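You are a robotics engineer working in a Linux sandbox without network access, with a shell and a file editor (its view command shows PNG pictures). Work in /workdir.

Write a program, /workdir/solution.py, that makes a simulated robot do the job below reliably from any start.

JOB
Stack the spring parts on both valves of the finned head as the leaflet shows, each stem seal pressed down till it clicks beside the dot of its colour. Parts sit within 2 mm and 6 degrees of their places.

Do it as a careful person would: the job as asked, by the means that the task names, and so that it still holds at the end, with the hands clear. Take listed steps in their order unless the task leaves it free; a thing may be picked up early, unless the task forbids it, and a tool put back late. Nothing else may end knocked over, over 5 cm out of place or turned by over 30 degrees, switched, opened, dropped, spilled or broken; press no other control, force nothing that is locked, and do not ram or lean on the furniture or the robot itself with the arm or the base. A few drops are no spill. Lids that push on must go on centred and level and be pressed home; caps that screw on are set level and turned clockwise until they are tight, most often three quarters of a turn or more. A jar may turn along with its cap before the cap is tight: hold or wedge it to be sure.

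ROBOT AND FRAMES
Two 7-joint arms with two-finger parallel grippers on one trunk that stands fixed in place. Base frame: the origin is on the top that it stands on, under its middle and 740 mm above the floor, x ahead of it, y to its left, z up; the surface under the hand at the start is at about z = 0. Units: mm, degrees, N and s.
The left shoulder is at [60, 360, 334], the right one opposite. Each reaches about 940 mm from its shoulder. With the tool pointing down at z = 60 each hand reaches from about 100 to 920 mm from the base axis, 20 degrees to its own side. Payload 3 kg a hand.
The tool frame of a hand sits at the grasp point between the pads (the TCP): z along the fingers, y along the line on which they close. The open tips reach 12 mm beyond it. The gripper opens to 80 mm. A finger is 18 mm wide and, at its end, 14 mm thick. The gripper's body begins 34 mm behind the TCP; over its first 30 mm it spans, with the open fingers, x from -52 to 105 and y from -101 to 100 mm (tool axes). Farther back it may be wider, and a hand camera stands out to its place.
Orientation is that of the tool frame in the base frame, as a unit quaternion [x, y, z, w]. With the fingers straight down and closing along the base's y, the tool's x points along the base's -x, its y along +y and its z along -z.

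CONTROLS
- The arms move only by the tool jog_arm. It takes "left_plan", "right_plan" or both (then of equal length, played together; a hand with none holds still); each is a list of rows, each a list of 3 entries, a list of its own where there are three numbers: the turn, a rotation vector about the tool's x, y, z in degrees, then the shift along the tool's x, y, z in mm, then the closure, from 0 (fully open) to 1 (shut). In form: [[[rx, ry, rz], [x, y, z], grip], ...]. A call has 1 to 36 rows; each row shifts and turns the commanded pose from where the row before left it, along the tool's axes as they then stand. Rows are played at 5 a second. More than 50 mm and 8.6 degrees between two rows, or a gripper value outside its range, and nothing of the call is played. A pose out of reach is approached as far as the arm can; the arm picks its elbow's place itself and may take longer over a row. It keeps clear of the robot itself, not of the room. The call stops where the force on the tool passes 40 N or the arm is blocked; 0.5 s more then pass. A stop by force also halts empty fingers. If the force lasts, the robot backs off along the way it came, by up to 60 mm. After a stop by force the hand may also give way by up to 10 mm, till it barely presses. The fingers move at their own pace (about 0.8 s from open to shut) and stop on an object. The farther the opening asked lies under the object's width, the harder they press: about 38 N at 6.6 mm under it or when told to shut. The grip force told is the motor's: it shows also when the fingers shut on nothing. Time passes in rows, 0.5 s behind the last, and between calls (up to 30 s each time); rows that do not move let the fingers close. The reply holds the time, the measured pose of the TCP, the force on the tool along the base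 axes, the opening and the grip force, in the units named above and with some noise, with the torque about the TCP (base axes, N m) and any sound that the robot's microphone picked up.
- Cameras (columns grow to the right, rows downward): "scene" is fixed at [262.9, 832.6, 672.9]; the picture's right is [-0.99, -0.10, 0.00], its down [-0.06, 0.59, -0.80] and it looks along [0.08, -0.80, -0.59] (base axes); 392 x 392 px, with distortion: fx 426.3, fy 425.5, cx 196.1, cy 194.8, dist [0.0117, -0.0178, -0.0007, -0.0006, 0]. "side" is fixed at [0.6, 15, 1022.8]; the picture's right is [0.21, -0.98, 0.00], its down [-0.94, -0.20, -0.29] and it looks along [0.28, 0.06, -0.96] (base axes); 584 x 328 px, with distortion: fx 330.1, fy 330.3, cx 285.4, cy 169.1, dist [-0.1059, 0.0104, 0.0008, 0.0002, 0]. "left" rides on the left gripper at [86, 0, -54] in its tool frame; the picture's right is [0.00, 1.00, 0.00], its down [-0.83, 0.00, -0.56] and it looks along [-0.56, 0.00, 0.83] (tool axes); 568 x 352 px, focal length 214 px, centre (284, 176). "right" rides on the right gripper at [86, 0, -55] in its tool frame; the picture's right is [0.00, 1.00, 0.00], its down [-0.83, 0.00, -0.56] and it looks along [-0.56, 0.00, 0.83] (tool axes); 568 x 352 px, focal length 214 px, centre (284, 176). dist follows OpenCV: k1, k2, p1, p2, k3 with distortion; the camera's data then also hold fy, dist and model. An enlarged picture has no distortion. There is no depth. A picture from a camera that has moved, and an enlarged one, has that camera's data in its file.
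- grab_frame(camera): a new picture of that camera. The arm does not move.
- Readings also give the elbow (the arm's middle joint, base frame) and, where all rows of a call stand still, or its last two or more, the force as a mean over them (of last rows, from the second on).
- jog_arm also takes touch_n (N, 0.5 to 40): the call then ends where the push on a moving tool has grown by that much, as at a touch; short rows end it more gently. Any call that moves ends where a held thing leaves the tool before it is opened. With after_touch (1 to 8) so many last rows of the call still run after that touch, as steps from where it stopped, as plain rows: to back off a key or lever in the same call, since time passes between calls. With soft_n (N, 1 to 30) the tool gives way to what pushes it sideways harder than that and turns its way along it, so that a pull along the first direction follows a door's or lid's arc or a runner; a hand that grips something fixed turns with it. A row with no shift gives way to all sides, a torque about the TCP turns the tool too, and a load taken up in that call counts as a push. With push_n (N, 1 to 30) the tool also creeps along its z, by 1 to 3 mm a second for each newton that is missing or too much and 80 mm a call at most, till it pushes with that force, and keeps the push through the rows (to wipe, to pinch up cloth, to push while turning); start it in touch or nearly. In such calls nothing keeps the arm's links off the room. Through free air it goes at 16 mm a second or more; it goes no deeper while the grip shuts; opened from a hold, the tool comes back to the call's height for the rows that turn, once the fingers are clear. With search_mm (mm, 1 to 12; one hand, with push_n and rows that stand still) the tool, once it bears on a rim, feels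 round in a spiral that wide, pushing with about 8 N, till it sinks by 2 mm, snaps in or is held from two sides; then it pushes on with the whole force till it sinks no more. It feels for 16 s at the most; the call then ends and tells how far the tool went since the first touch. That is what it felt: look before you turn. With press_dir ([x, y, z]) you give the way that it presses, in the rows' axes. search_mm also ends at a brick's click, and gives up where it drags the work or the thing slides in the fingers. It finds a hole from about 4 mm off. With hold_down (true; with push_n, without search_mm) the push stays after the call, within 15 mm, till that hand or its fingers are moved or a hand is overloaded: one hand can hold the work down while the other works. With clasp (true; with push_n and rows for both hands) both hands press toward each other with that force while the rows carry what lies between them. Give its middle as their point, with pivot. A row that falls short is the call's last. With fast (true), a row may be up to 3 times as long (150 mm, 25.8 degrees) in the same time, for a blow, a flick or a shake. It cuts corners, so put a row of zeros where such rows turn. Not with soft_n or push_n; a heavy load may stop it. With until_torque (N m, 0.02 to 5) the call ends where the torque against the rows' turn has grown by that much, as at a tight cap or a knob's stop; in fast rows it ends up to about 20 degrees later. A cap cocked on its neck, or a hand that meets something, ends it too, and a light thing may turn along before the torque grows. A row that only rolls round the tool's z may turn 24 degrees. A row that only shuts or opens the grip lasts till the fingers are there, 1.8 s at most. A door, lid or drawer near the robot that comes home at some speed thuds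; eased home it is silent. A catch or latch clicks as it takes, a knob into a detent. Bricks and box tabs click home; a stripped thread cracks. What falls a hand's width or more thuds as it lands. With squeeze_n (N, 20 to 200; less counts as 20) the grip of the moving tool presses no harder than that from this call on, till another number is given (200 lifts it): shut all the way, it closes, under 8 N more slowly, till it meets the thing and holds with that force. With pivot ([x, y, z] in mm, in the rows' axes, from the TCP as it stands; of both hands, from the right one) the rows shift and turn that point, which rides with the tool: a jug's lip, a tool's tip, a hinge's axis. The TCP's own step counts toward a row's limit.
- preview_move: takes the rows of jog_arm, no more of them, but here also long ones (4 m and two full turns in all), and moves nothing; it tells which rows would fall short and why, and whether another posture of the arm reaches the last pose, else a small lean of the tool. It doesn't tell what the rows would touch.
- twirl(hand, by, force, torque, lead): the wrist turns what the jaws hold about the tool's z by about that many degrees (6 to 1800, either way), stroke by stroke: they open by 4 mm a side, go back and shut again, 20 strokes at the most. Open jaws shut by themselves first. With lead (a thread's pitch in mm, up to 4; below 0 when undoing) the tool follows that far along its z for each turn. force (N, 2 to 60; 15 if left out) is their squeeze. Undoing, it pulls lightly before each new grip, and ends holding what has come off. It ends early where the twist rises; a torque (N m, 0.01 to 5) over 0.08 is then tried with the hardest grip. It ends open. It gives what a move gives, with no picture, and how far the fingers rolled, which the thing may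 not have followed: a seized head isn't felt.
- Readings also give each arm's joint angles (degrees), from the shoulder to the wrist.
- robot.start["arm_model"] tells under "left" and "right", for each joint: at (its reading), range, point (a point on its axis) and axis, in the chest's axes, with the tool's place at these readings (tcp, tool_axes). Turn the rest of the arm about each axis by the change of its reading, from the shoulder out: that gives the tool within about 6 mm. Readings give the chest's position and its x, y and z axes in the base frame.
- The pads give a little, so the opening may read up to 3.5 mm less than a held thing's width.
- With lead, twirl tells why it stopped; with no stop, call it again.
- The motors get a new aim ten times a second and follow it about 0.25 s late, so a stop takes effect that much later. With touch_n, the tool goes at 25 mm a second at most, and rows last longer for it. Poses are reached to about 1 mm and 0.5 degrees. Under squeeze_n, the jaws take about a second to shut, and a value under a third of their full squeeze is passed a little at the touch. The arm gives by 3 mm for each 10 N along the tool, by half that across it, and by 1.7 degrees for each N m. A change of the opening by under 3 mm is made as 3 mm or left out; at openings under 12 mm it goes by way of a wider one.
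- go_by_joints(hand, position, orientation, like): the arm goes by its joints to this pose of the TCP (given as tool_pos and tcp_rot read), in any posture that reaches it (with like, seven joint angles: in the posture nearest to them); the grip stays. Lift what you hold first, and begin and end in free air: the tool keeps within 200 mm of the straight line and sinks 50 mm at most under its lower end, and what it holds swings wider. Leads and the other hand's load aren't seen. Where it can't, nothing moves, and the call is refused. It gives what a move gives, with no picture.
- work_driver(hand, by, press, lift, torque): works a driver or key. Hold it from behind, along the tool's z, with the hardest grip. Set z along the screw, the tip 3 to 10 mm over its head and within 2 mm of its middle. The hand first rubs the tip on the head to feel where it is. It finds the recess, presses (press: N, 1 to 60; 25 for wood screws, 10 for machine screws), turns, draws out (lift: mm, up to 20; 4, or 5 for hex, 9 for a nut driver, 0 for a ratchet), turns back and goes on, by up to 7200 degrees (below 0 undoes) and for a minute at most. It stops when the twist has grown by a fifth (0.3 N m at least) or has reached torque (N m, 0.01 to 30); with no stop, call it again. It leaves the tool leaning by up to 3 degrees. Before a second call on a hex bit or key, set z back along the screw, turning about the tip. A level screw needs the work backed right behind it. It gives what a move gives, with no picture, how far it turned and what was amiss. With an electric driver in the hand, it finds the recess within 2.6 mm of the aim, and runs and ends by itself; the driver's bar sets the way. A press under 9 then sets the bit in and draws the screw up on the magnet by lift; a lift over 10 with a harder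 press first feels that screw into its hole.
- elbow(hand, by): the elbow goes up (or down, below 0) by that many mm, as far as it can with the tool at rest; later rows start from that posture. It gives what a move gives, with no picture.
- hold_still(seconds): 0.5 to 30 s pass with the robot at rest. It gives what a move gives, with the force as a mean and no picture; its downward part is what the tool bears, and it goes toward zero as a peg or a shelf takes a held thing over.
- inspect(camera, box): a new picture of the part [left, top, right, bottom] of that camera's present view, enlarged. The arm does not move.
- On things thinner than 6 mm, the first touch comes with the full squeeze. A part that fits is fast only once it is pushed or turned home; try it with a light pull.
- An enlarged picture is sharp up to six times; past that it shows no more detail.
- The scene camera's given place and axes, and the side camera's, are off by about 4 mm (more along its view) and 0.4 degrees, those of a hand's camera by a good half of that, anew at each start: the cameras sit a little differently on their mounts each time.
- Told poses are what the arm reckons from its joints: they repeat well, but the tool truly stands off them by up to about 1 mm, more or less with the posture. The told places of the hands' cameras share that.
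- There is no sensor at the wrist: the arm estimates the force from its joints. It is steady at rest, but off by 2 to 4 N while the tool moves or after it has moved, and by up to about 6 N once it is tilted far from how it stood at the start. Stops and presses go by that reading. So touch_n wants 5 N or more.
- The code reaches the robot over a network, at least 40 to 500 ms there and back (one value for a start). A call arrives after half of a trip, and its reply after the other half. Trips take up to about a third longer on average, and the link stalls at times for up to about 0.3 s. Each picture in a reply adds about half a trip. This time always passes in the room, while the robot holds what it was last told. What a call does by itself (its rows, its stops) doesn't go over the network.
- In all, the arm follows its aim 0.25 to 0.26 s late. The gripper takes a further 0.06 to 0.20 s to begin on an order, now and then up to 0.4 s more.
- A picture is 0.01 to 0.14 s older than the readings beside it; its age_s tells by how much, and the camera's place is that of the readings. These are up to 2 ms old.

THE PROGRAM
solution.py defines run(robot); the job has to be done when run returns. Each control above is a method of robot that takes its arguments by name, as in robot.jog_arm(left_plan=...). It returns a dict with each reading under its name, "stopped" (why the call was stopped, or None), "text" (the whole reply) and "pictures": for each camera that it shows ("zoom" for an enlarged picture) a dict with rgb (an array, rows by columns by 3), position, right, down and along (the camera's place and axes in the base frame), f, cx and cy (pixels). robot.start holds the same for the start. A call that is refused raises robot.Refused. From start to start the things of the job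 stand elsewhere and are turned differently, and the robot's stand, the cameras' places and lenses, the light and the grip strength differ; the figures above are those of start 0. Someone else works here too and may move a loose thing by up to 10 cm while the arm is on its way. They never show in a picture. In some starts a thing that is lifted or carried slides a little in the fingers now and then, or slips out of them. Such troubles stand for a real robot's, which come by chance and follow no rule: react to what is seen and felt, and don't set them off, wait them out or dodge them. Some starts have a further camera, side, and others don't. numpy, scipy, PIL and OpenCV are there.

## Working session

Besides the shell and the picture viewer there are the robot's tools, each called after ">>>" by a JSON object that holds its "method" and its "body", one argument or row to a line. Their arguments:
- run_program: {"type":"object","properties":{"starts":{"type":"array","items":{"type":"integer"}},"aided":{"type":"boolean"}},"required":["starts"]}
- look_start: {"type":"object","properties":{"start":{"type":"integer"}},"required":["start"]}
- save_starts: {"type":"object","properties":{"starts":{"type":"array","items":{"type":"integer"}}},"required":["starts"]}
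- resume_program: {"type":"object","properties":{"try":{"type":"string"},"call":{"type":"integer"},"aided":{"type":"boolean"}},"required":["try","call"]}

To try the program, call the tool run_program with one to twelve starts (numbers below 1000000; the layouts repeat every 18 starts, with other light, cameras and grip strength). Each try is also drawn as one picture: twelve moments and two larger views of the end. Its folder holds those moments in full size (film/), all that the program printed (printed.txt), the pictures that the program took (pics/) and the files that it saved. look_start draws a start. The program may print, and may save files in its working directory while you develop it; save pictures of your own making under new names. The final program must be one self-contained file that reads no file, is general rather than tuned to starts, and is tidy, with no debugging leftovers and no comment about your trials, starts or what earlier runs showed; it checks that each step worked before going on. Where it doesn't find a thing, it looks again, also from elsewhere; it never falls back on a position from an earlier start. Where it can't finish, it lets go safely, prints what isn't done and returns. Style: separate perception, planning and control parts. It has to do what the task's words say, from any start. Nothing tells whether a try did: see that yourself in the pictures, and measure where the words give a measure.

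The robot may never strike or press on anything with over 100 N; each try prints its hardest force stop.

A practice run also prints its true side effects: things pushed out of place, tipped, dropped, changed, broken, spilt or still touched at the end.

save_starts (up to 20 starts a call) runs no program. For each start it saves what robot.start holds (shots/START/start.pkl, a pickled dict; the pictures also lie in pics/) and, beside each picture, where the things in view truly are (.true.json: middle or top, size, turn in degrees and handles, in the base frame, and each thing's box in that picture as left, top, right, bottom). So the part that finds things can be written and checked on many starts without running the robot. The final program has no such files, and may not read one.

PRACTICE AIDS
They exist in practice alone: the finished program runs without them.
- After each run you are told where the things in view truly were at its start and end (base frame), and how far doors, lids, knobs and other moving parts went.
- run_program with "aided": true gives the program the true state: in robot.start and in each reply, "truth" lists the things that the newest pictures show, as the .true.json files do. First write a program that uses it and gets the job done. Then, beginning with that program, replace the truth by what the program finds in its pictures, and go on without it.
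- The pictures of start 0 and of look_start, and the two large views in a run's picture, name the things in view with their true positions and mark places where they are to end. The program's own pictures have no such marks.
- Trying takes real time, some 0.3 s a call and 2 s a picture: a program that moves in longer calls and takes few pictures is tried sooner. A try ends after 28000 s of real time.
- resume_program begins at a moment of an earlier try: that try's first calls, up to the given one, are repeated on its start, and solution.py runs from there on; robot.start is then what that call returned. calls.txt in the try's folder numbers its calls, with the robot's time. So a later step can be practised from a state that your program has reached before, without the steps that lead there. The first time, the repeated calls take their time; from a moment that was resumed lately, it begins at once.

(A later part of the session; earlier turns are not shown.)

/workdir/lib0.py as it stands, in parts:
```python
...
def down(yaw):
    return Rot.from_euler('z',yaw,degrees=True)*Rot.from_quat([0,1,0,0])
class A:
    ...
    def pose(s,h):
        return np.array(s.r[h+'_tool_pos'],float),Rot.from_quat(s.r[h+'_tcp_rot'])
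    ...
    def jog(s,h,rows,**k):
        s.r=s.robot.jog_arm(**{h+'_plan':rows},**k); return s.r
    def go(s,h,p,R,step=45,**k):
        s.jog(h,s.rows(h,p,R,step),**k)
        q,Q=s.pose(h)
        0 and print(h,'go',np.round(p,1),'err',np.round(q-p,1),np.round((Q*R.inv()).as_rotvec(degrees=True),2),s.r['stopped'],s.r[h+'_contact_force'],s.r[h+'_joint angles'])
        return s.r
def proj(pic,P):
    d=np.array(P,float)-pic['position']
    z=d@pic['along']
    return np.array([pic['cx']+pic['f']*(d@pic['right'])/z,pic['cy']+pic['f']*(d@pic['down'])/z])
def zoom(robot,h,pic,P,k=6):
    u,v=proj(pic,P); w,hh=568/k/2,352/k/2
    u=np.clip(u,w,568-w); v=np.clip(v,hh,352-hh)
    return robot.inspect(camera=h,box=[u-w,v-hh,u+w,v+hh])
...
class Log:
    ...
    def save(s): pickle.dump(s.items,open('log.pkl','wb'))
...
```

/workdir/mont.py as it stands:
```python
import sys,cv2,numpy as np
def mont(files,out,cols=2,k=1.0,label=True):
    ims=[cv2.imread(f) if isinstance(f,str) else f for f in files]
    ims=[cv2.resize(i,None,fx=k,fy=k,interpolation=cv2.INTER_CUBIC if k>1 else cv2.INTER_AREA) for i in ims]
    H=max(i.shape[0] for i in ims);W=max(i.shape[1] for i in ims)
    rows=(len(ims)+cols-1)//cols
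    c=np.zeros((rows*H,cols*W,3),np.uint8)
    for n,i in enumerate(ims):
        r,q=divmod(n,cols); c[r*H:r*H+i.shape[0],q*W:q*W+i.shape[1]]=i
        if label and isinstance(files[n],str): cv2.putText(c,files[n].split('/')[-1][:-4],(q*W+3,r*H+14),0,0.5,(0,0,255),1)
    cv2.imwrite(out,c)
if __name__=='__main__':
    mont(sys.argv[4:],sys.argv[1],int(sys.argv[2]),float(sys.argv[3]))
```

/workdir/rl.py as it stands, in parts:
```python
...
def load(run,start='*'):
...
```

View /workdir/v/a.png

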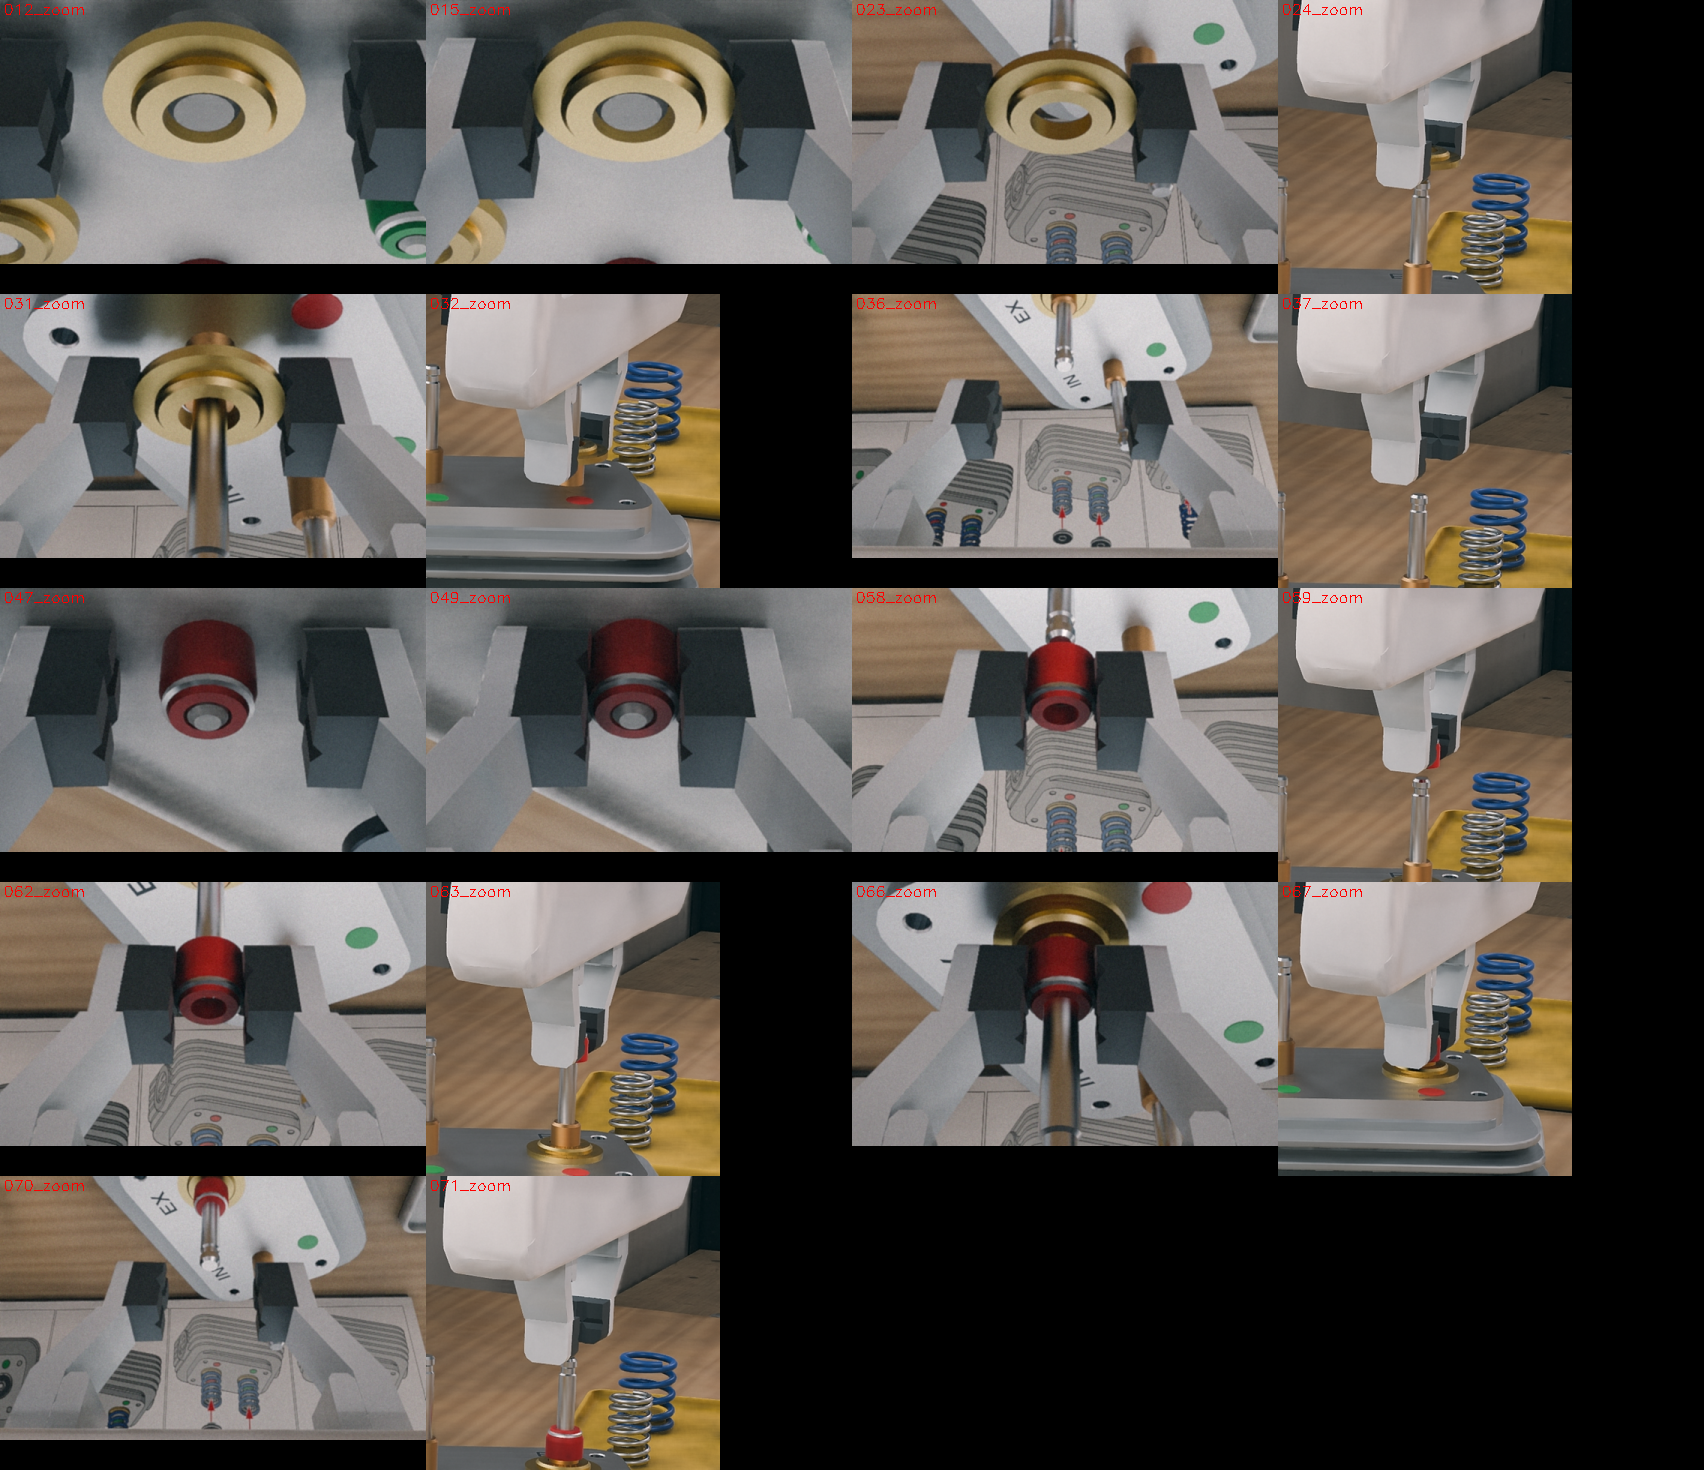

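```bash
cd /workdir; tail -5 runs/011_start2/calls.txt | cut -c1-200; cat > t_p.py <<'E'
def run(robot0):
    robot=Log(robot0); f=open('res.txt','w')
    try: body(robot,f)
    finally: robot.save(); f.close()
def body(robot,f):
    a=A(robot); a.grip['right']=1-28/80
    a.r=robot.hold_still(seconds=.5)
    sp=robot.grab_frame(camera='scene')['pictures']['scene']
    def say(h,t):
        r=a.r; print(t,r['time'],r[h+'_tool_pos'],'F',r[h+'_contact_force'],'w',r[h+'_grip_width'],r[h+'_gripper_force'],(r['stopped'] or '')[:60],r.get('heard'),file=f,flush=True)
    def grip(h,w,**k):
        a.grip[h]=1-w/80; a.jog(h,[[[0,0,0],[0,0,0],a.grip[h]]],**k)
    def look(h,tag,k=4,scene=True,v0=262):
        p,R=a.pose(h); robot.tag=tag
        w,hh=284/k,176/k
        robot.inspect(camera=h,box=[284-w,v0-hh,284+w,v0+hh])
        if scene:
            u,v=proj(sp,p-[0,0,15]); robot.inspect(camera='scene',box=[u-32,v-32,u+32,v+32])
    def settle(h,P,R):
        a.go(h,P,R); a.r=robot.hold_still(seconds=1); a.go(h,P,R); a.r=robot.hold_still(seconds=.5)
    def dz(h,d,**k):
        n=int(np.ceil(abs(d)/10)); a.jog(h,[[[0,0,0],[0,0,d/n],a.grip[h]]]*n,**k)
    RED=np.array([288.5,-13.5]); GRN=np.array([339.6,14.25])
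    def pick(h,P,z,yaw,w,tag,**k):
        grip(h,w+14)
        a.go(h,[*P,190],down(yaw)); settle(h,[*P,z+30],down(yaw)); say(h,tag+' above')
        dz(h,30,touch_n=8); say(h,tag+' down')
        look(h,tag+'open',3,scene=False,v0=240)
        grip(h,0,**k); say(h,tag+' shut')
        look(h,tag+'shut',3,scene=False,v0=240)
        dz(h,-30); say(h,tag+' lift')
        a.go(h,[*P,190],down(yaw)); say(h,tag+' up')
    a.go('right',[290,-14,400],down(0)); a.go('right',[480,-400,500],down(0))
    h='left'
    a.go(h,[400,0,400],down(0))
    for name,P,z,w,zh in (('inner',(270,-237),33,22,142),('outer',(282,-306),38,30,147)):
        pick(h,P,z,-45,w,name,squeeze_n=20)
        a.go(h,[*RED,190],down(-45)); settle(h,[*RED,zh],down(-45)); say(h,'hover'); look(h,name+'hover',2.5,v0=230)
        dz(h,58,touch_n=6); say(h,'down')
        look(h,name+'low',2.5,v0=230)
        grip(h,w+8); say(h,'open')
        dz(h,-45); look(h,name+'done',2,v0=200)
        a.go(h,[*RED,190],down(-45))
    a.go(h,[400,0,400],down(0)); a.go(h,[480,400,500],down(0))
    h='right'
    a.go(h,[400,0,400],down(0))
    pick(h,(272,265),23,45,29,'ret',squeeze_n=25)
    a.go(h,[*RED,190],down(0)); settle(h,[*RED,126],down(0)); say(h,'hover'); look(h,'rethover',3)
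    dz(h,25,touch_n=6); say(h,'down')
    look(h,'retlow',3)
    a.jog(h,[[[0,0,0],[0,0,0],a.grip[h]]]*8,push_n=8); say(h,'push')
    look(h,'retpushed',3)
    grip(h,38); say(h,'open')
    dz(h,-30); look(h,'retdone',2,v0=220)
E
cat lib0.py t_p.py > solution.py
```

```text
56 63.5 s inspect
57 65.2 s jog_arm
58 66.3 s jog_arm
59 66.5 s inspect
60 66.8 s inspect
```

>>> {"method": "resume_program", "body": {
  "try": "011_start2",
  "call": 58
}}

```text
start 2: the program ran to its end; ended at 181 s after 91 calls; force stops 1, the hardest at 40 N; side effects: none; picture: runs/012_start2/film.png
truly, at the start (base frame, mm): finned head middle [314.0, 0.0, 54.0], turned -151.0 degrees; spring seat middle [272.0, 155.0, 16.0], turned -90.0 degrees; inner spring middle [270.0, -237.0, 23.0], turned -80.0 degrees; outer spring middle [282.0, -306.0, 25.0], turned -80.0 degrees; spring retainer middle [272.0, 265.0, 16.0], turned -90.0 degrees; spring seat middle [328.0, 155.0, 16.0], turned -90.0 degrees; inner spring middle [325.0, -227.0, 23.0], turned -80.0 degrees; outer spring middle [337.0, -296.0, 25.0], turned -80.0 degrees; spring retainer middle [328.0, 265.0, 16.0], turned -90.0 degrees; green stem seal middle [272.0, 210.0, 11.0], turned -90.0 degrees; red stem seal middle [328.0, 210.0, 11.0], turned -90.0 degrees; spring leaflet middle [548.0, -49.0, 133.0], turned -88.0 degrees; spring tray middle [304.0, -267.0, 8.0], turned -80.0 degrees; seal tray middle [300.0, 210.0, 9.0], turned -90.0 degrees
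truly, at the end (base frame, mm): finned head middle [314.0, 0.0, 54.0], turned -151.0 degrees; spring seat middle [288.0, -14.0, 61.0], turned -135.0 degrees; inner spring middle [289.0, -14.0, 81.0], turned -80.0 degrees; outer spring middle [216.0, -383.0, 15.0], turned -20.0 degrees; spring retainer middle [288.0, -14.0, 99.0], turned -135.0 degrees; spring seat middle [328.0, 155.0, 16.0], turned -90.0 degrees; inner spring middle [325.0, -227.0, 23.0], turned -80.0 degrees; outer spring middle [337.0, -296.0, 25.0], turned -80.0 degrees; spring retainer middle [328.0, 265.0, 16.0], turned -90.0 degrees; green stem seal middle [272.0, 210.0, 11.0], turned -90.0 degrees; red stem seal middle [288.0, -14.0, 71.0], turned -134.0 degrees; seal tray middle [300.0, 210.0, 9.0], turned -90.0 degrees; spring leaflet middle [548.0, -49.0, 133.0], turned -88.0 degrees; spring tray middle [304.0, -267.0, 8.0], turned -80.0 degrees
```

```bash
cd /workdir; cat runs/012_start2/res.txt; python3 mont.py v/a.png 5 0.6 runs/012_start2/pics/*zoom.png
```

```text
inner above 85.1 [269.8, -236.3, 63.3] F [-0.5, 0.3, 1.1] w 36.1 0.0  None
inner down 87.1 [269.9, -236.7, 33.3] F [1.1, -0.2, -0.1] w 36.1 0.1  None
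inner shut 89.1 [269.9, -236.7, 33.2] F [2.3, 0.0, 0.8] w 21.4 18.9  None
inner lift 90.8 [269.7, -236.7, 63.1] F [1.8, 0.4, -0.3] w 21.4 19.2  None
inner up 92.1 [269.1, -236.6, 190.0] F [1.9, -0.4, 0.2] w 21.4 18.5  None
hover 98.8 [288.3, -13.7, 142.0] F [1.7, -0.5, 0.6] w 21.4 18.9  None
down 102.5 [288.7, -14.4, 90.6] F [0.9, 0.5, -0.3] w 21.4 19.0 stopped in row 6 (left hand): the force on the tool changed  None
open 104.6 [288.1, -13.6, 90.7] F [1.2, 0.3, 0.2] w 30.4 0.1  None
outer above 116.6 [281.7, -306.1, 68.0] F [1.4, 0.5, 0.3] w 44.5 0.1  None
outer down 118.5 [281.8, -306.1, 37.7] F [1.4, 0.6, 1.3] w 44.5 0.0  None
outer shut 120.6 [281.8, -305.8, 37.3] F [0.8, -0.4, 1.0] w 29.6 18.8  None
outer lift 122.3 [281.4, -305.8, 67.4] F [1.6, 0.6, -0.1] w 29.6 18.7  None
outer up 123.8 [281.8, -305.8, 190.6] F [0.6, 1.1, 0.8] w 17.7 0.1 stopped in row 3 (left hand): the held thing left the tool;  None
hover 130.7 [288.2, -13.2, 147.5] F [0.5, 0.5, 0.2] w 0.0 10.2  None
down 133.5 [287.8, -13.2, 119.2] F [-1.4, 1.9, 3.1] w 0.0 0.1 stopped in row 4 (left hand): the force on the tool passed i None
open 135.5 [287.7, -13.4, 119.1] F [-0.9, 0.9, -0.1] w 38.0 0.0  None
ret above 157.0 [272.2, 265.4, 53.3] F [1.1, 0.9, -0.4] w 43.2 0.0  None
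ret down 158.9 [272.1, 265.0, 22.6] F [0.8, 1.7, -1.1] w 43.2 0.1  None
ret shut 160.9 [272.3, 264.9, 22.7] F [0.8, 1.7, -1.1] w 27.3 23.6  None
ret lift 162.5 [272.1, 265.3, 52.8] F [0.7, 1.4, 0.7] w 27.3 23.8  None
ret up 164.0 [271.2, 264.4, 189.6] F [1.7, 1.0, -0.3] w 27.3 23.3  None
hover 171.2 [288.7, -14.1, 125.5] F [1.7, -0.8, 0.2] w 27.3 23.6  None
down 173.3 [289.3, -13.2, 118.0] F [0.7, 0.2, 0.4] w 27.3 23.9 stopped in row 2 (right hand): the force on the tool changed None
push 176.2 [288.6, -13.3, 106.4] F [-0.8, -2.7, 8.6] w 27.3 23.4  None
open 178.4 [288.6, -13.3, 106.3] F [1.1, 0.3, -0.1] w 38.4 0.0  None
```

View /workdir/v/a.png

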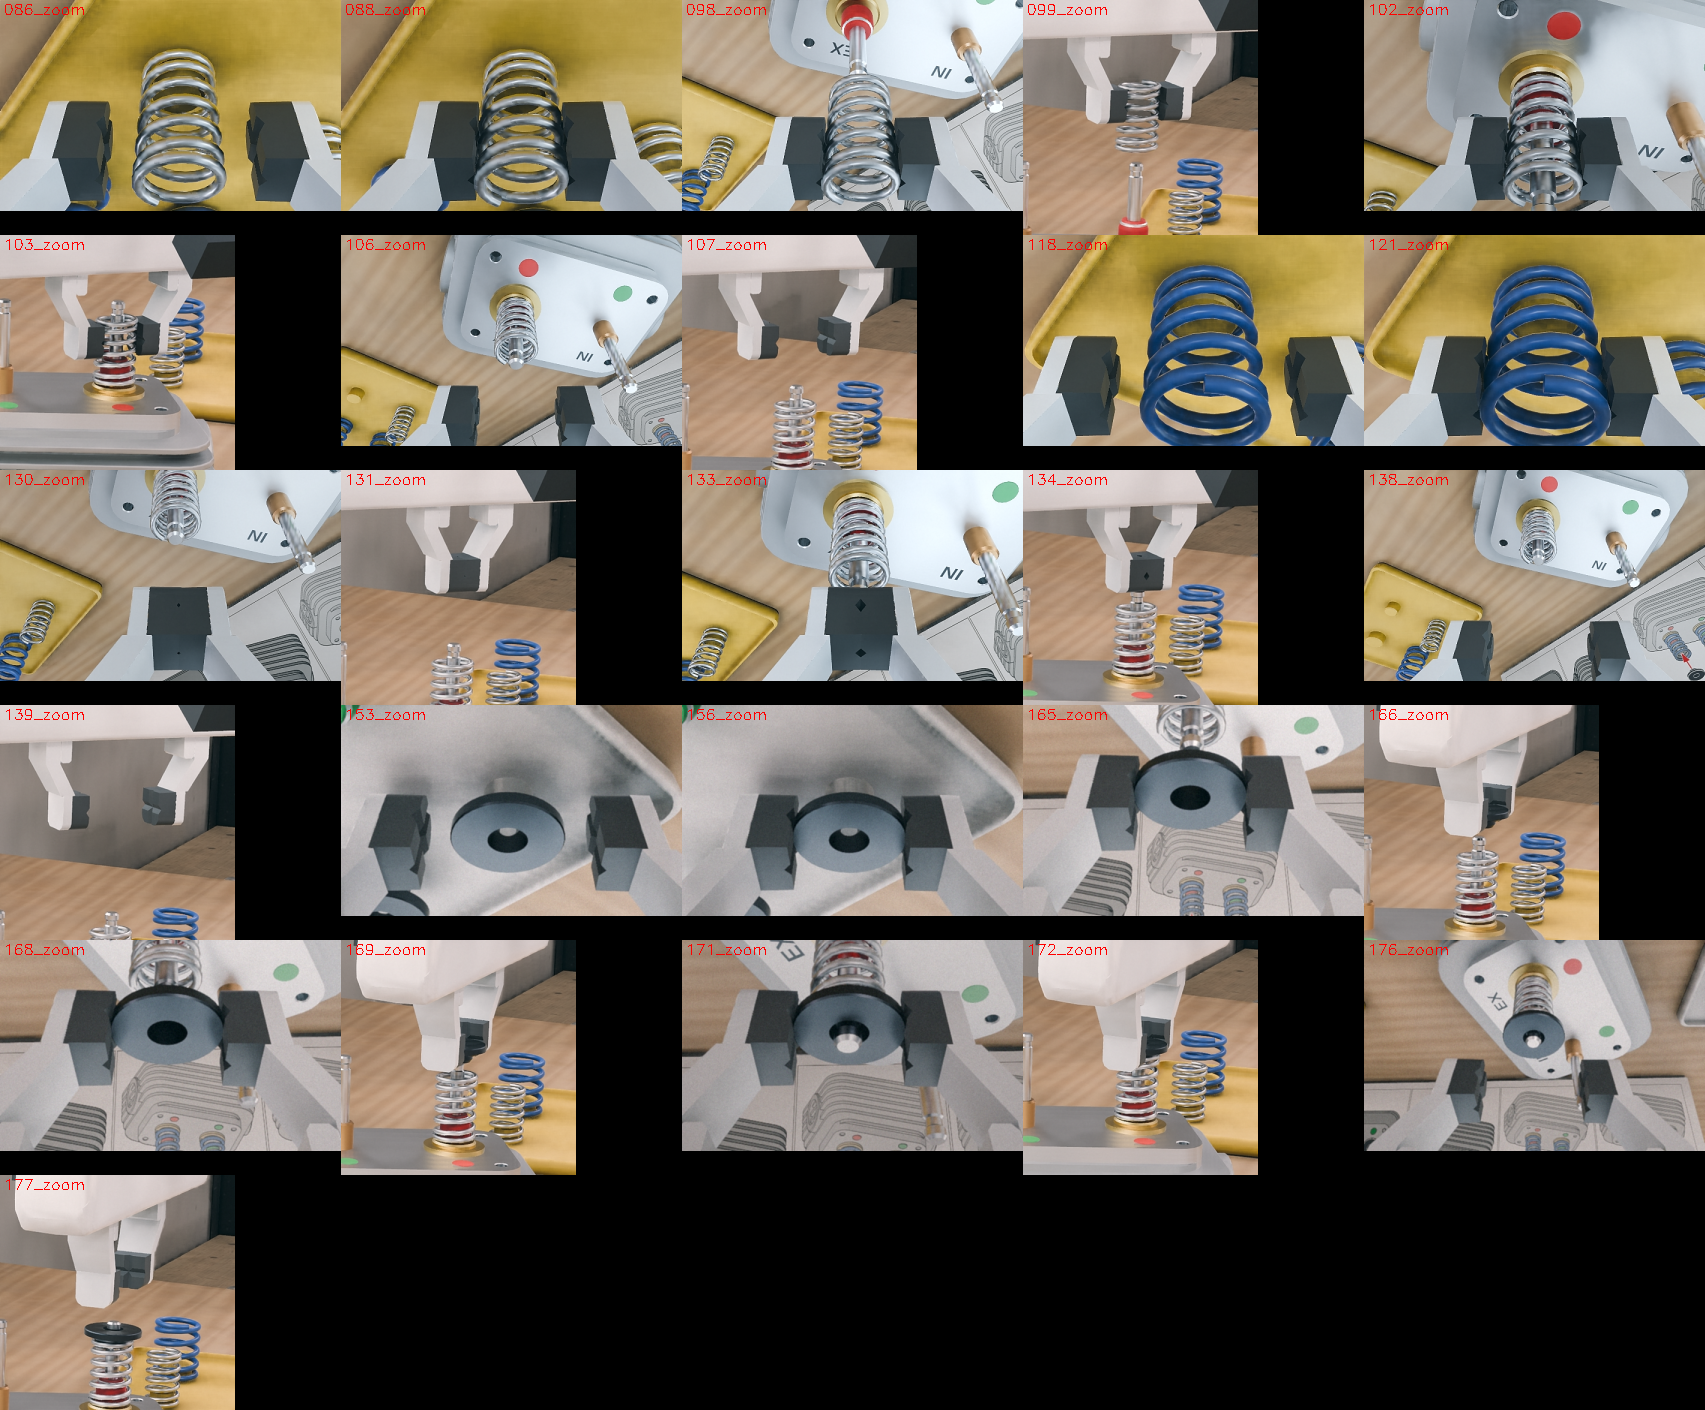

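```bash
cd /workdir; sed -n 105,128p runs/012_start2/calls.txt; python3 - <<'E'
import pickle
it=pickle.load(open('runs/012_start2/log.pkl','rb'))
for n,k,d,t in it:
    if d.get('stopped') and 'left the tool' in d['stopped']: print(d['stopped'],d.get('heard'),k)
    if d.get('heard'): print(d['time'],d['heard'])
E
```

```text
105 128.5 s hold_still
106 129.5 s jog_arm
107 130.7 s hold_still
108 130.9 s inspect
109 131.2 s inspect
110 133.5 s jog_arm
111 133.7 s inspect
112 134.0 s inspect
113 135.5 s jog_arm
114 137.2 s jog_arm
115 137.4 s inspect
116 137.8 s inspect
117 138.8 s jog_arm
118 140.8 s jog_arm
119 143.7 s jog_arm
120 147.2 s jog_arm
121 149.1 s jog_arm
122 151.6 s jog_arm
123 153.1 s jog_arm
124 154.9 s hold_still
125 155.8 s jog_arm
126 157.0 s hold_still
127 158.9 s jog_arm
128 159.2 s inspect
stopped in row 3 (left hand): the held thing left the tool; the commanded pose is now the measured one None {'left_plan': [[[np.float64(-0.03528138529134147), np.float64(0.01461402828698427), np.float64(-0.009408429410317196)], [np.float64(-0.21980463770549857), np.float64(0.018887331836705473), np.float64(-40.86661495742984)], 1.0], [[np.float64(-0.03528138529134147), np.float64(0.01461402828698427), np.float64(-0.009408429410317196)], [np.float64(-0.20938623971203765), np.float64(0.04401679991474231), np.float64(-40.866650325330475)], 1.0], [[np.float64(-0.03528138529134147), np.float64(0.01461402828698427), np.float64(-0.009408429410317196)], [np.float64(-0.19897196161326752), np.float64(0.06914799463586721), np.float64(-40.866667561745466)], 1.0]]}
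```

View /workdir/runs/012_start2/film.png

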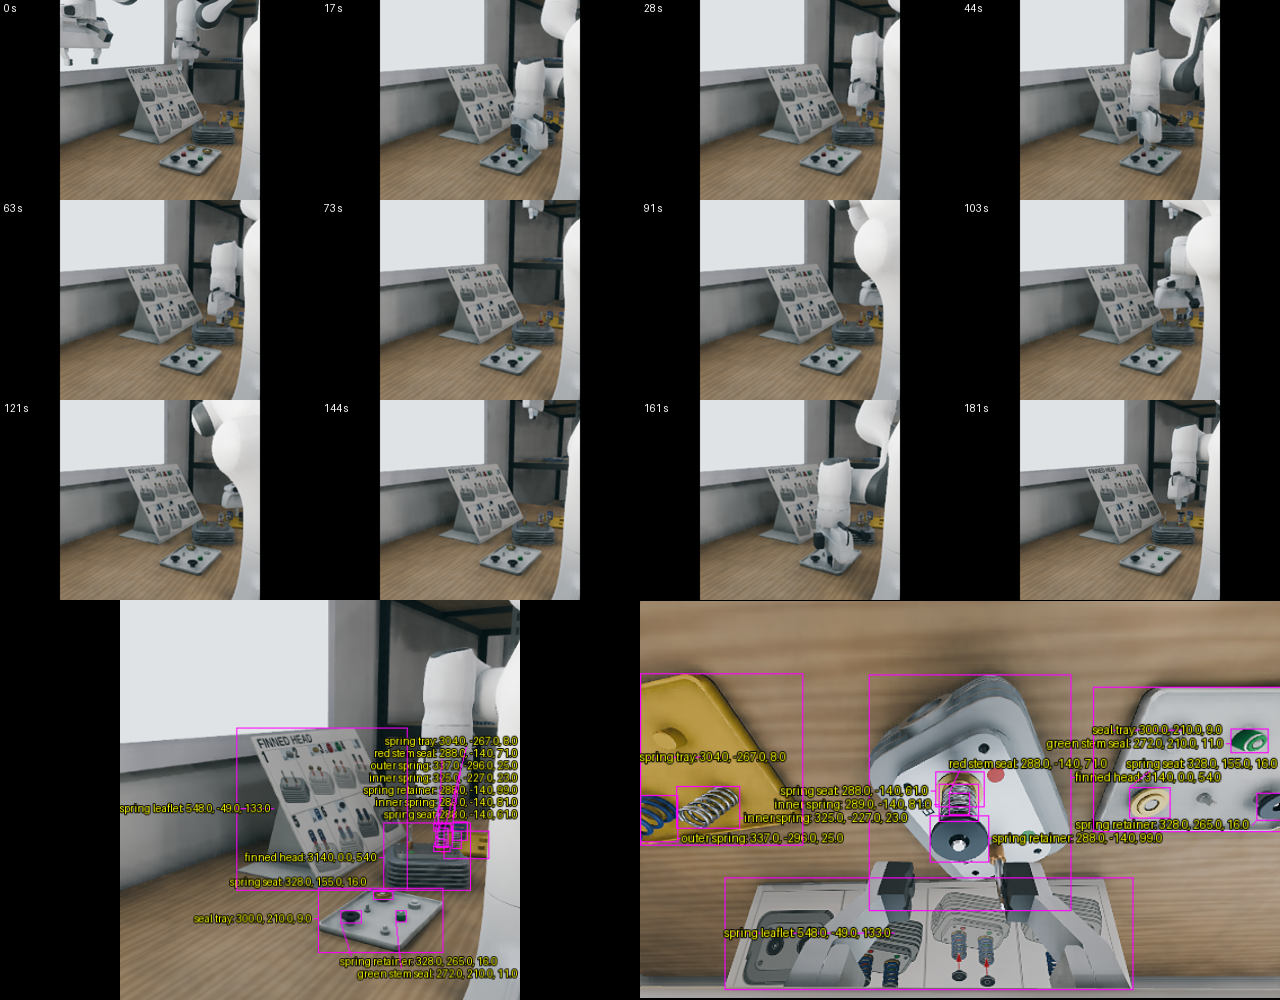

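```bash
cd /workdir; sed -i 's/squeeze_n=20/squeeze_n=200/; s/squeeze_n=25/squeeze_n=200/' t_p.py; cat >> t_p.py <<'E'
    a.go(h,[*RED,200],down(0)); a.go(h,[300,-150,300],down(0))
    grip(h,30)
    # support function of the hand: over bare table, ahead of the right arm
    a.go(h,[480,-400,300],down(0))
    for th in (0,30,45,55,-20,-30,-40,-50):
        R=down(0)*Rot.from_euler('y',th,degrees=True)
        X=[500,-400]
        a.go(h,[*X,110],R); a.r=robot.hold_still(seconds=.6)
        a.go(h,[*X,0],R,step=8,touch_n=7); say(h,'tilt %d xaxis_z %.2f'%(th,R.as_matrix()[2,0]))
        a.go(h,[*X,120],R)
E
cat lib0.py t_p.py > solution.py
```

```text
(no output)
```

>>> {"method": "resume_program", "body": {
  "try": "011_start2",
  "call": 58
}}

```text
start 2: the program ran to its end; ended at 259 s after 127 calls; force stops 0; side effects: none; picture: runs/013_start2/film.png
truly, at the start (base frame, mm): finned head middle [314.0, 0.0, 54.0], turned -151.0 degrees; spring seat middle [272.0, 155.0, 16.0], turned -90.0 degrees; inner spring middle [270.0, -237.0, 23.0], turned -80.0 degrees; outer spring middle [282.0, -306.0, 25.0], turned -80.0 degrees; spring retainer middle [272.0, 265.0, 16.0], turned -90.0 degrees; spring seat middle [328.0, 155.0, 16.0], turned -90.0 degrees; inner spring middle [325.0, -227.0, 23.0], turned -80.0 degrees; outer spring middle [337.0, -296.0, 25.0], turned -80.0 degrees; spring retainer middle [328.0, 265.0, 16.0], turned -90.0 degrees; green stem seal middle [272.0, 210.0, 11.0], turned -90.0 degrees; red stem seal middle [328.0, 210.0, 11.0], turned -90.0 degrees; spring leaflet middle [548.0, -49.0, 133.0], turned -88.0 degrees; spring tray middle [304.0, -267.0, 8.0], turned -80.0 degrees; seal tray middle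 [300.0, 210.0, 9.0], turned -90.0 degrees
truly, at the end (base frame, mm): finned head middle [314.0, 0.0, 54.0], turned -151.0 degrees; spring seat middle [289.0, -14.0, 61.0], turned -135.0 degrees; inner spring middle [288.0, -14.0, 81.0], turned -80.0 degrees; outer spring middle [288.0, -14.0, 81.0], turned -80.0 degrees; spring retainer middle [288.0, -13.0, 99.0], turned -137.0 degrees; spring seat middle [328.0, 155.0, 16.0], turned -90.0 degrees; inner spring middle [325.0, -227.0, 23.0], turned -80.0 degrees; outer spring middle [337.0, -296.0, 25.0], turned -80.0 degrees; spring retainer middle [328.0, 265.0, 16.0], turned -90.0 degrees; green stem seal middle [272.0, 210.0, 11.0], turned -90.0 degrees; red stem seal middle [288.0, -14.0, 71.0], turned -134.0 degrees; spring tray middle [304.0, -267.0, 8.0], turned -80.0 degrees; spring leaflet middle [548.0, -46.0, 133.0], turned -88.0 degrees
```

```bash
cd /workdir; cat runs/013_start2/res.txt; python3 mont.py v/a.png 5 0.6 $(ls runs/013_start2/pics/*zoom.png | sed -n '9,16p;19,26p')
```

```text
inner above 85.0 [270.1, -236.3, 63.0] F [0.7, -1.1, -0.1] w 36.1 0.1  None
inner down 86.9 [270.0, -236.6, 32.9] F [1.8, 0.7, 1.2] w 36.1 0.0  None
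inner shut 88.6 [270.0, -236.6, 33.1] F [1.9, 1.1, 1.5] w 21.2 32.1  None
inner lift 90.2 [270.3, -236.3, 62.5] F [-0.1, 0.3, 0.4] w 21.2 32.2  None
inner up 91.6 [270.5, -236.8, 191.0] F [2.1, 1.0, 0.4] w 21.2 31.9  None
hover 98.3 [288.6, -14.1, 142.0] F [-0.4, 0.0, 0.9] w 21.2 32.1  None
down 102.1 [287.9, -13.4, 90.9] F [0.1, 0.6, 1.9] w 21.2 32.1 stopped in row 6 (left hand): the force on the tool changed  None
open 103.8 [287.9, -13.4, 90.9] F [0.2, 0.3, 0.9] w 30.2 0.1  None
outer above 116.0 [282.0, -305.5, 67.6] F [-0.3, 0.6, 0.7] w 44.2 0.1  None
outer down 118.0 [282.0, -305.3, 38.4] F [0.2, -0.4, 0.3] w 44.2 0.0  None
outer shut 119.4 [281.8, -305.4, 38.2] F [0.2, -0.5, 0.2] w 29.5 31.9  None
outer lift 121.0 [282.0, -304.9, 67.7] F [0.7, 0.4, -0.3] w 29.5 31.7  None
outer up 122.4 [281.7, -306.2, 190.6] F [0.5, -0.8, -0.5] w 29.5 32.5  None
hover 129.3 [288.4, -13.6, 146.9] F [2.5, 0.0, -0.7] w 29.5 32.0  None
down 133.2 [288.7, -13.8, 93.5] F [0.5, 0.4, 1.2] w 29.5 31.9 stopped in row 6 (left hand): the force on the tool changed  None
open 134.9 [288.7, -13.8, 93.4] F [0.8, 0.0, 0.3] w 38.5 0.0  None
ret above 155.4 [272.0, 265.4, 52.6] F [1.3, 1.6, -1.1] w 43.2 0.1  None
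ret down 157.3 [271.7, 264.7, 23.4] F [-0.1, 2.8, -0.5] w 43.2 0.1  None
ret shut 159.4 [271.9, 264.6, 23.3] F [0.9, 2.5, -2.0] w 27.0 32.0  None
ret lift 161.1 [272.2, 265.5, 52.4] F [0.1, 1.2, 0.9] w 27.0 32.1  None
ret up 162.8 [271.7, 263.8, 190.5] F [-0.5, 1.2, -0.3] w 27.0 32.5  None
hover 170.3 [288.3, -13.6, 126.0] F [1.6, 1.1, 1.0] w 27.0 31.8  None
down 172.4 [288.0, -13.5, 117.0] F [0.7, 0.5, 0.1] w 27.0 32.1 stopped in row 2 (right hand): the force on the tool changed None
push 175.4 [288.1, -13.5, 112.7] F [-3.8, -3.3, 8.9] w 27.2 31.9  None
open 177.6 [288.1, -13.6, 112.7] F [1.2, 1.3, -0.3] w 38.2 0.2  None
tilt 0 xaxis_z 0.00 193.6 [500.9, -400.0, 12.6] F [0.7, 1.5, 0.4] w 30.2 0.1 stopped in row 14 (right hand): the force on the tool change None
tilt 30 xaxis_z 0.50 203.4 [500.1, -400.1, 15.3] F [0.2, 1.2, 3.0] w 30.2 0.5 stopped in row 13 (right hand): the force on the tool change None
tilt 45 xaxis_z 0.71 212.1 [501.0, -399.8, 15.1] F [0.5, 2.8, 3.4] w 30.2 0.0 stopped in row 14 (right hand): the force on the tool change None
tilt 55 xaxis_z 0.82 221.5 [499.8, -399.8, 16.7] F [-0.3, 0.1, 1.6] w 30.2 0.1 stopped in row 13 (right hand): the force on the tool change None
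tilt -20 xaxis_z -0.34 232.1 [500.2, -400.1, 14.7] F [0.7, 1.8, 0.3] w 30.2 0.0 stopped in row 14 (right hand): the force on the tool change None
tilt -30 xaxis_z -0.50 242.6 [500.1, -400.1, 15.2] F [-1.2, 2.3, 0.4] w 30.2 0.6 stopped in row 13 (right hand): the force on the tool change None
tilt -40 xaxis_z -0.64 250.8 [500.4, -399.9, 23.6] F [1.9, 2.9, -0.4] w 30.2 0.0 stopped in row 12 (right hand): the force on the tool change None
tilt -50 xaxis_z -0.77 257.5 [500.6, -399.8, 60.2] F [-0.2, 2.2, -1.0] w 30.2 0.1  None
```

View /workdir/v/a.png

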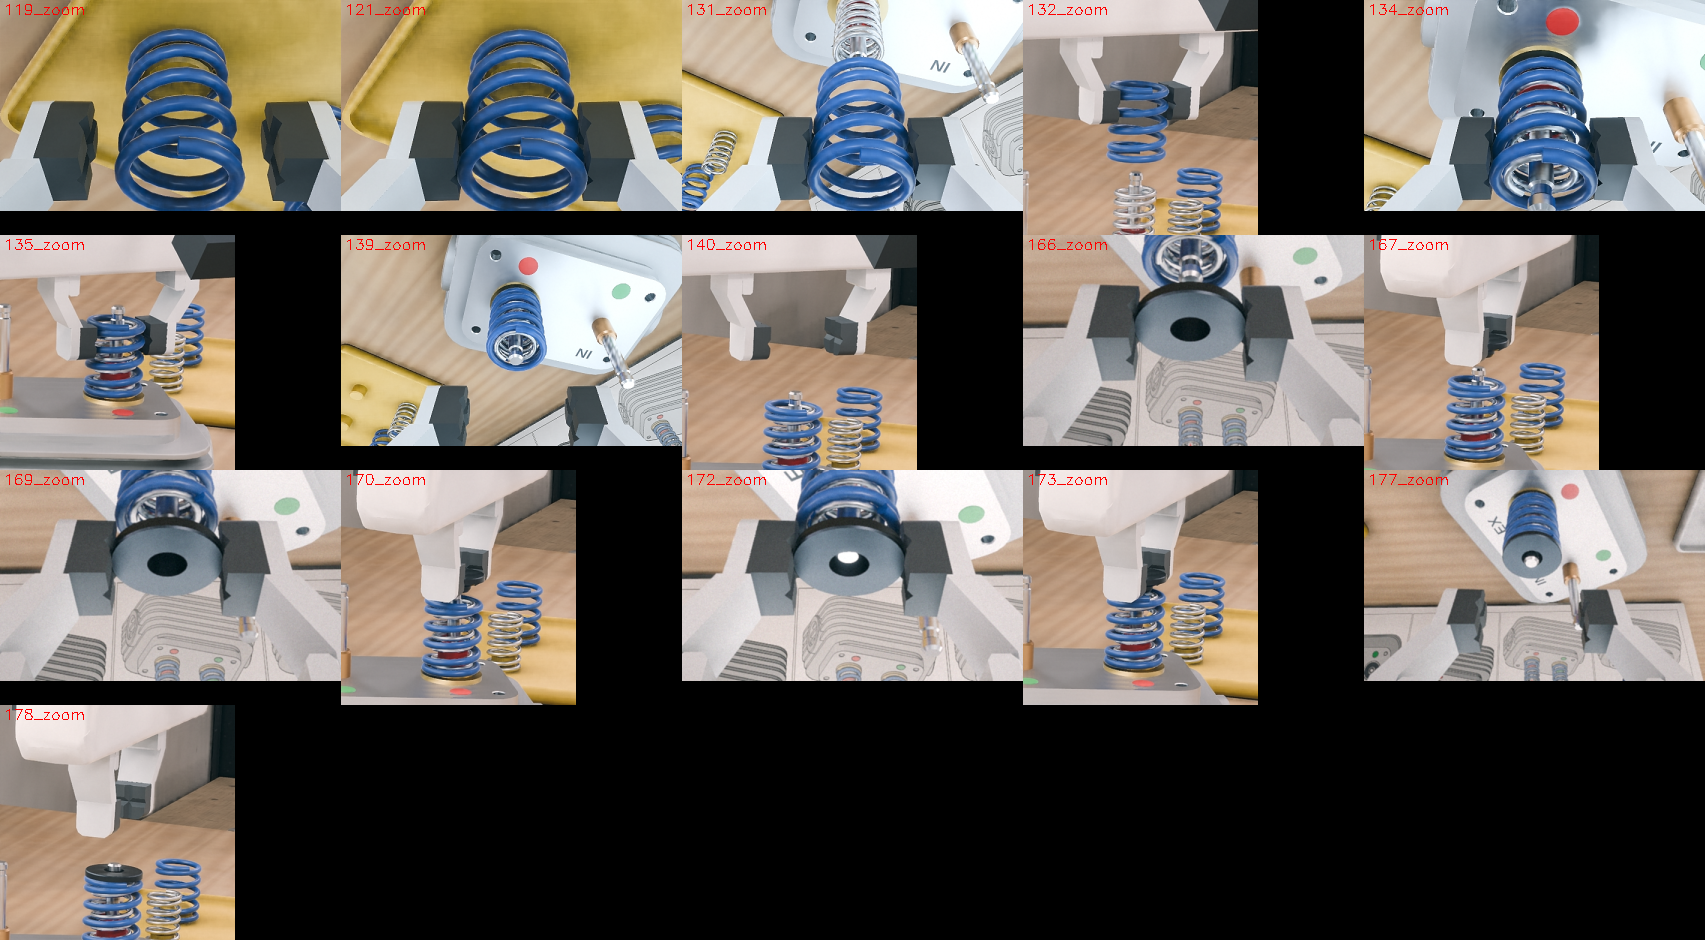

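```bash
cd /workdir; cat > t_p.py <<'E'
def run(robot0):
    robot=Log(robot0)
    try: body(robot)
    finally: robot.save()
def body(robot):
    a=A(robot)
    for h in ('left','right'):
        p,R=a.pose(h); a.go(h,[p[0],p[1],400],R)
    a.go('left',[480,400,500],down(0))
    def shot(h,tag,P,rad):
        a.r=robot.hold_still(seconds=.8)
        p,R=a.pose(h); M=R.as_matrix()
        pic=dict(position=p+M@[85.6,0,-54.6],right=M@[0,1,0],down=M@[-.8269,0,-.5624],along=M@[-.5624,0,.8269],f=214.2,cx=284,cy=176)
        d=(np.array(P)-pic['position'])@pic['along']; robot.tag=tag
        zoom(robot,h,pic,P,float(np.clip(176*d/214/rad,1,6)))
    def views(h,tag,P,rad,V):
        for yaw,dx,z in V:
            R=down(yaw); a.go(h,np.r_[P[:2],z]+R.apply([dx,0,0]),R); shot(h,tag,P,rad)
    H=[(0,0,330),(0,0,230),(0,0,150),(0,-50,150),(40,0,150),(80,0,150),(80,0,260),(80,-50,150),(120,0,170),(160,-20,230),(80,0,200)]
    V=[(45,0,120),(45,0,70),(45,0,40),(45,-60,60),(90,0,60),(130,-20,70),(90,0,140)]
    h='right'; a.go(h,[314,0,400],down(0))
    views(h,'head',[314,0,58],70,H)
    a.go(h,[272,155,200],down(45))
    views(h,'seat',[272,155,16],22,V)
    views(h,'seal',[272,210,11],16,V)
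    views(h,'ret',[272,265,16],22,V)
    views(h,'tray',[300,210,10],110,[(45,0,150),(90,40,100),(120,0,130)])
    a.go(h,[314,0,300],down(45)); a.go(h,[314,0,400],down(0)); a.go(h,[480,-400,500],down(0))
    h='left'; a.go(h,[314,0,400],down(0))
    m=lambda L:[(-y,d,z) for y,d,z in L]
    views(h,'head',[314,0,58],70,m(H))
    V=[(45,0,140),(45,0,90),(45,0,65),(45,-60,80),(90,0,75),(130,-20,85),(90,0,150)]
    a.go(h,[270,-237,200],down(-45))
    views(h,'inner',[270,-237,23],28,m(V))
    views(h,'outer',[282,-306,25],32,m(V))
    views(h,'tray',[304,-267,10],110,m([(45,0,150),(90,40,100),(120,0,130)]))
E
cat lib0.py t_p.py > solution.py
```

```text
(no output)
```

>>> {"method": "run_program", "body": {
  "starts": [2]
}}

```text
start 2: the program ran to its end; ended at 236 s after 199 calls; force stops 0; side effects: none; picture: runs/014_start2/film.png
truly, at the start (base frame, mm): finned head middle [314.0, 0.0, 54.0], turned -151.0 degrees; spring seat middle [272.0, 155.0, 16.0], turned -90.0 degrees; inner spring middle [270.0, -237.0, 23.0], turned -80.0 degrees; outer spring middle [282.0, -306.0, 25.0], turned -80.0 degrees; spring retainer middle [272.0, 265.0, 16.0], turned -90.0 degrees; spring seat middle [328.0, 155.0, 16.0], turned -90.0 degrees; inner spring middle [325.0, -227.0, 23.0], turned -80.0 degrees; outer spring middle [337.0, -296.0, 25.0], turned -80.0 degrees; spring retainer middle [328.0, 265.0, 16.0], turned -90.0 degrees; green stem seal middle [272.0, 210.0, 11.0], turned -90.0 degrees; red stem seal middle [328.0, 210.0, 11.0], turned -90.0 degrees; spring leaflet middle [548.0, -49.0, 133.0], turned -88.0 degrees; spring tray middle [304.0, -267.0, 8.0], turned -80.0 degrees; seal tray middle [300.0, 210.0, 9.0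], turned -90.0 degrees
truly, at the end (base frame, mm): finned head middle [314.0, 0.0, 54.0], turned -151.0 degrees; spring seat middle [272.0, 155.0, 16.0], turned -90.0 degrees; inner spring middle [270.0, -237.0, 23.0], turned -80.0 degrees; outer spring middle [282.0, -306.0, 25.0], turned -80.0 degrees; spring retainer middle [272.0, 265.0, 16.0], turned -90.0 degrees; spring seat middle [328.0, 155.0, 16.0], turned -90.0 degrees; inner spring middle [325.0, -227.0, 23.0], turned -80.0 degrees; outer spring middle [337.0, -296.0, 25.0], turned -80.0 degrees; spring retainer middle [328.0, 265.0, 16.0], turned -90.0 degrees; green stem seal middle [272.0, 210.0, 11.0], turned -90.0 degrees; red stem seal middle [328.0, 210.0, 11.0], turned -90.0 degrees; spring tray middle [304.0, -267.0, 8.0], turned -80.0 degrees; spring leaflet middle [548.0, -49.0, 133.0], turned -88.0 degrees
```

```bash
cd /workdir; python3 mont.py v/a.png 7 0.45 runs/014_start2/pics/*zoom.png
```

```text
(no output)
```

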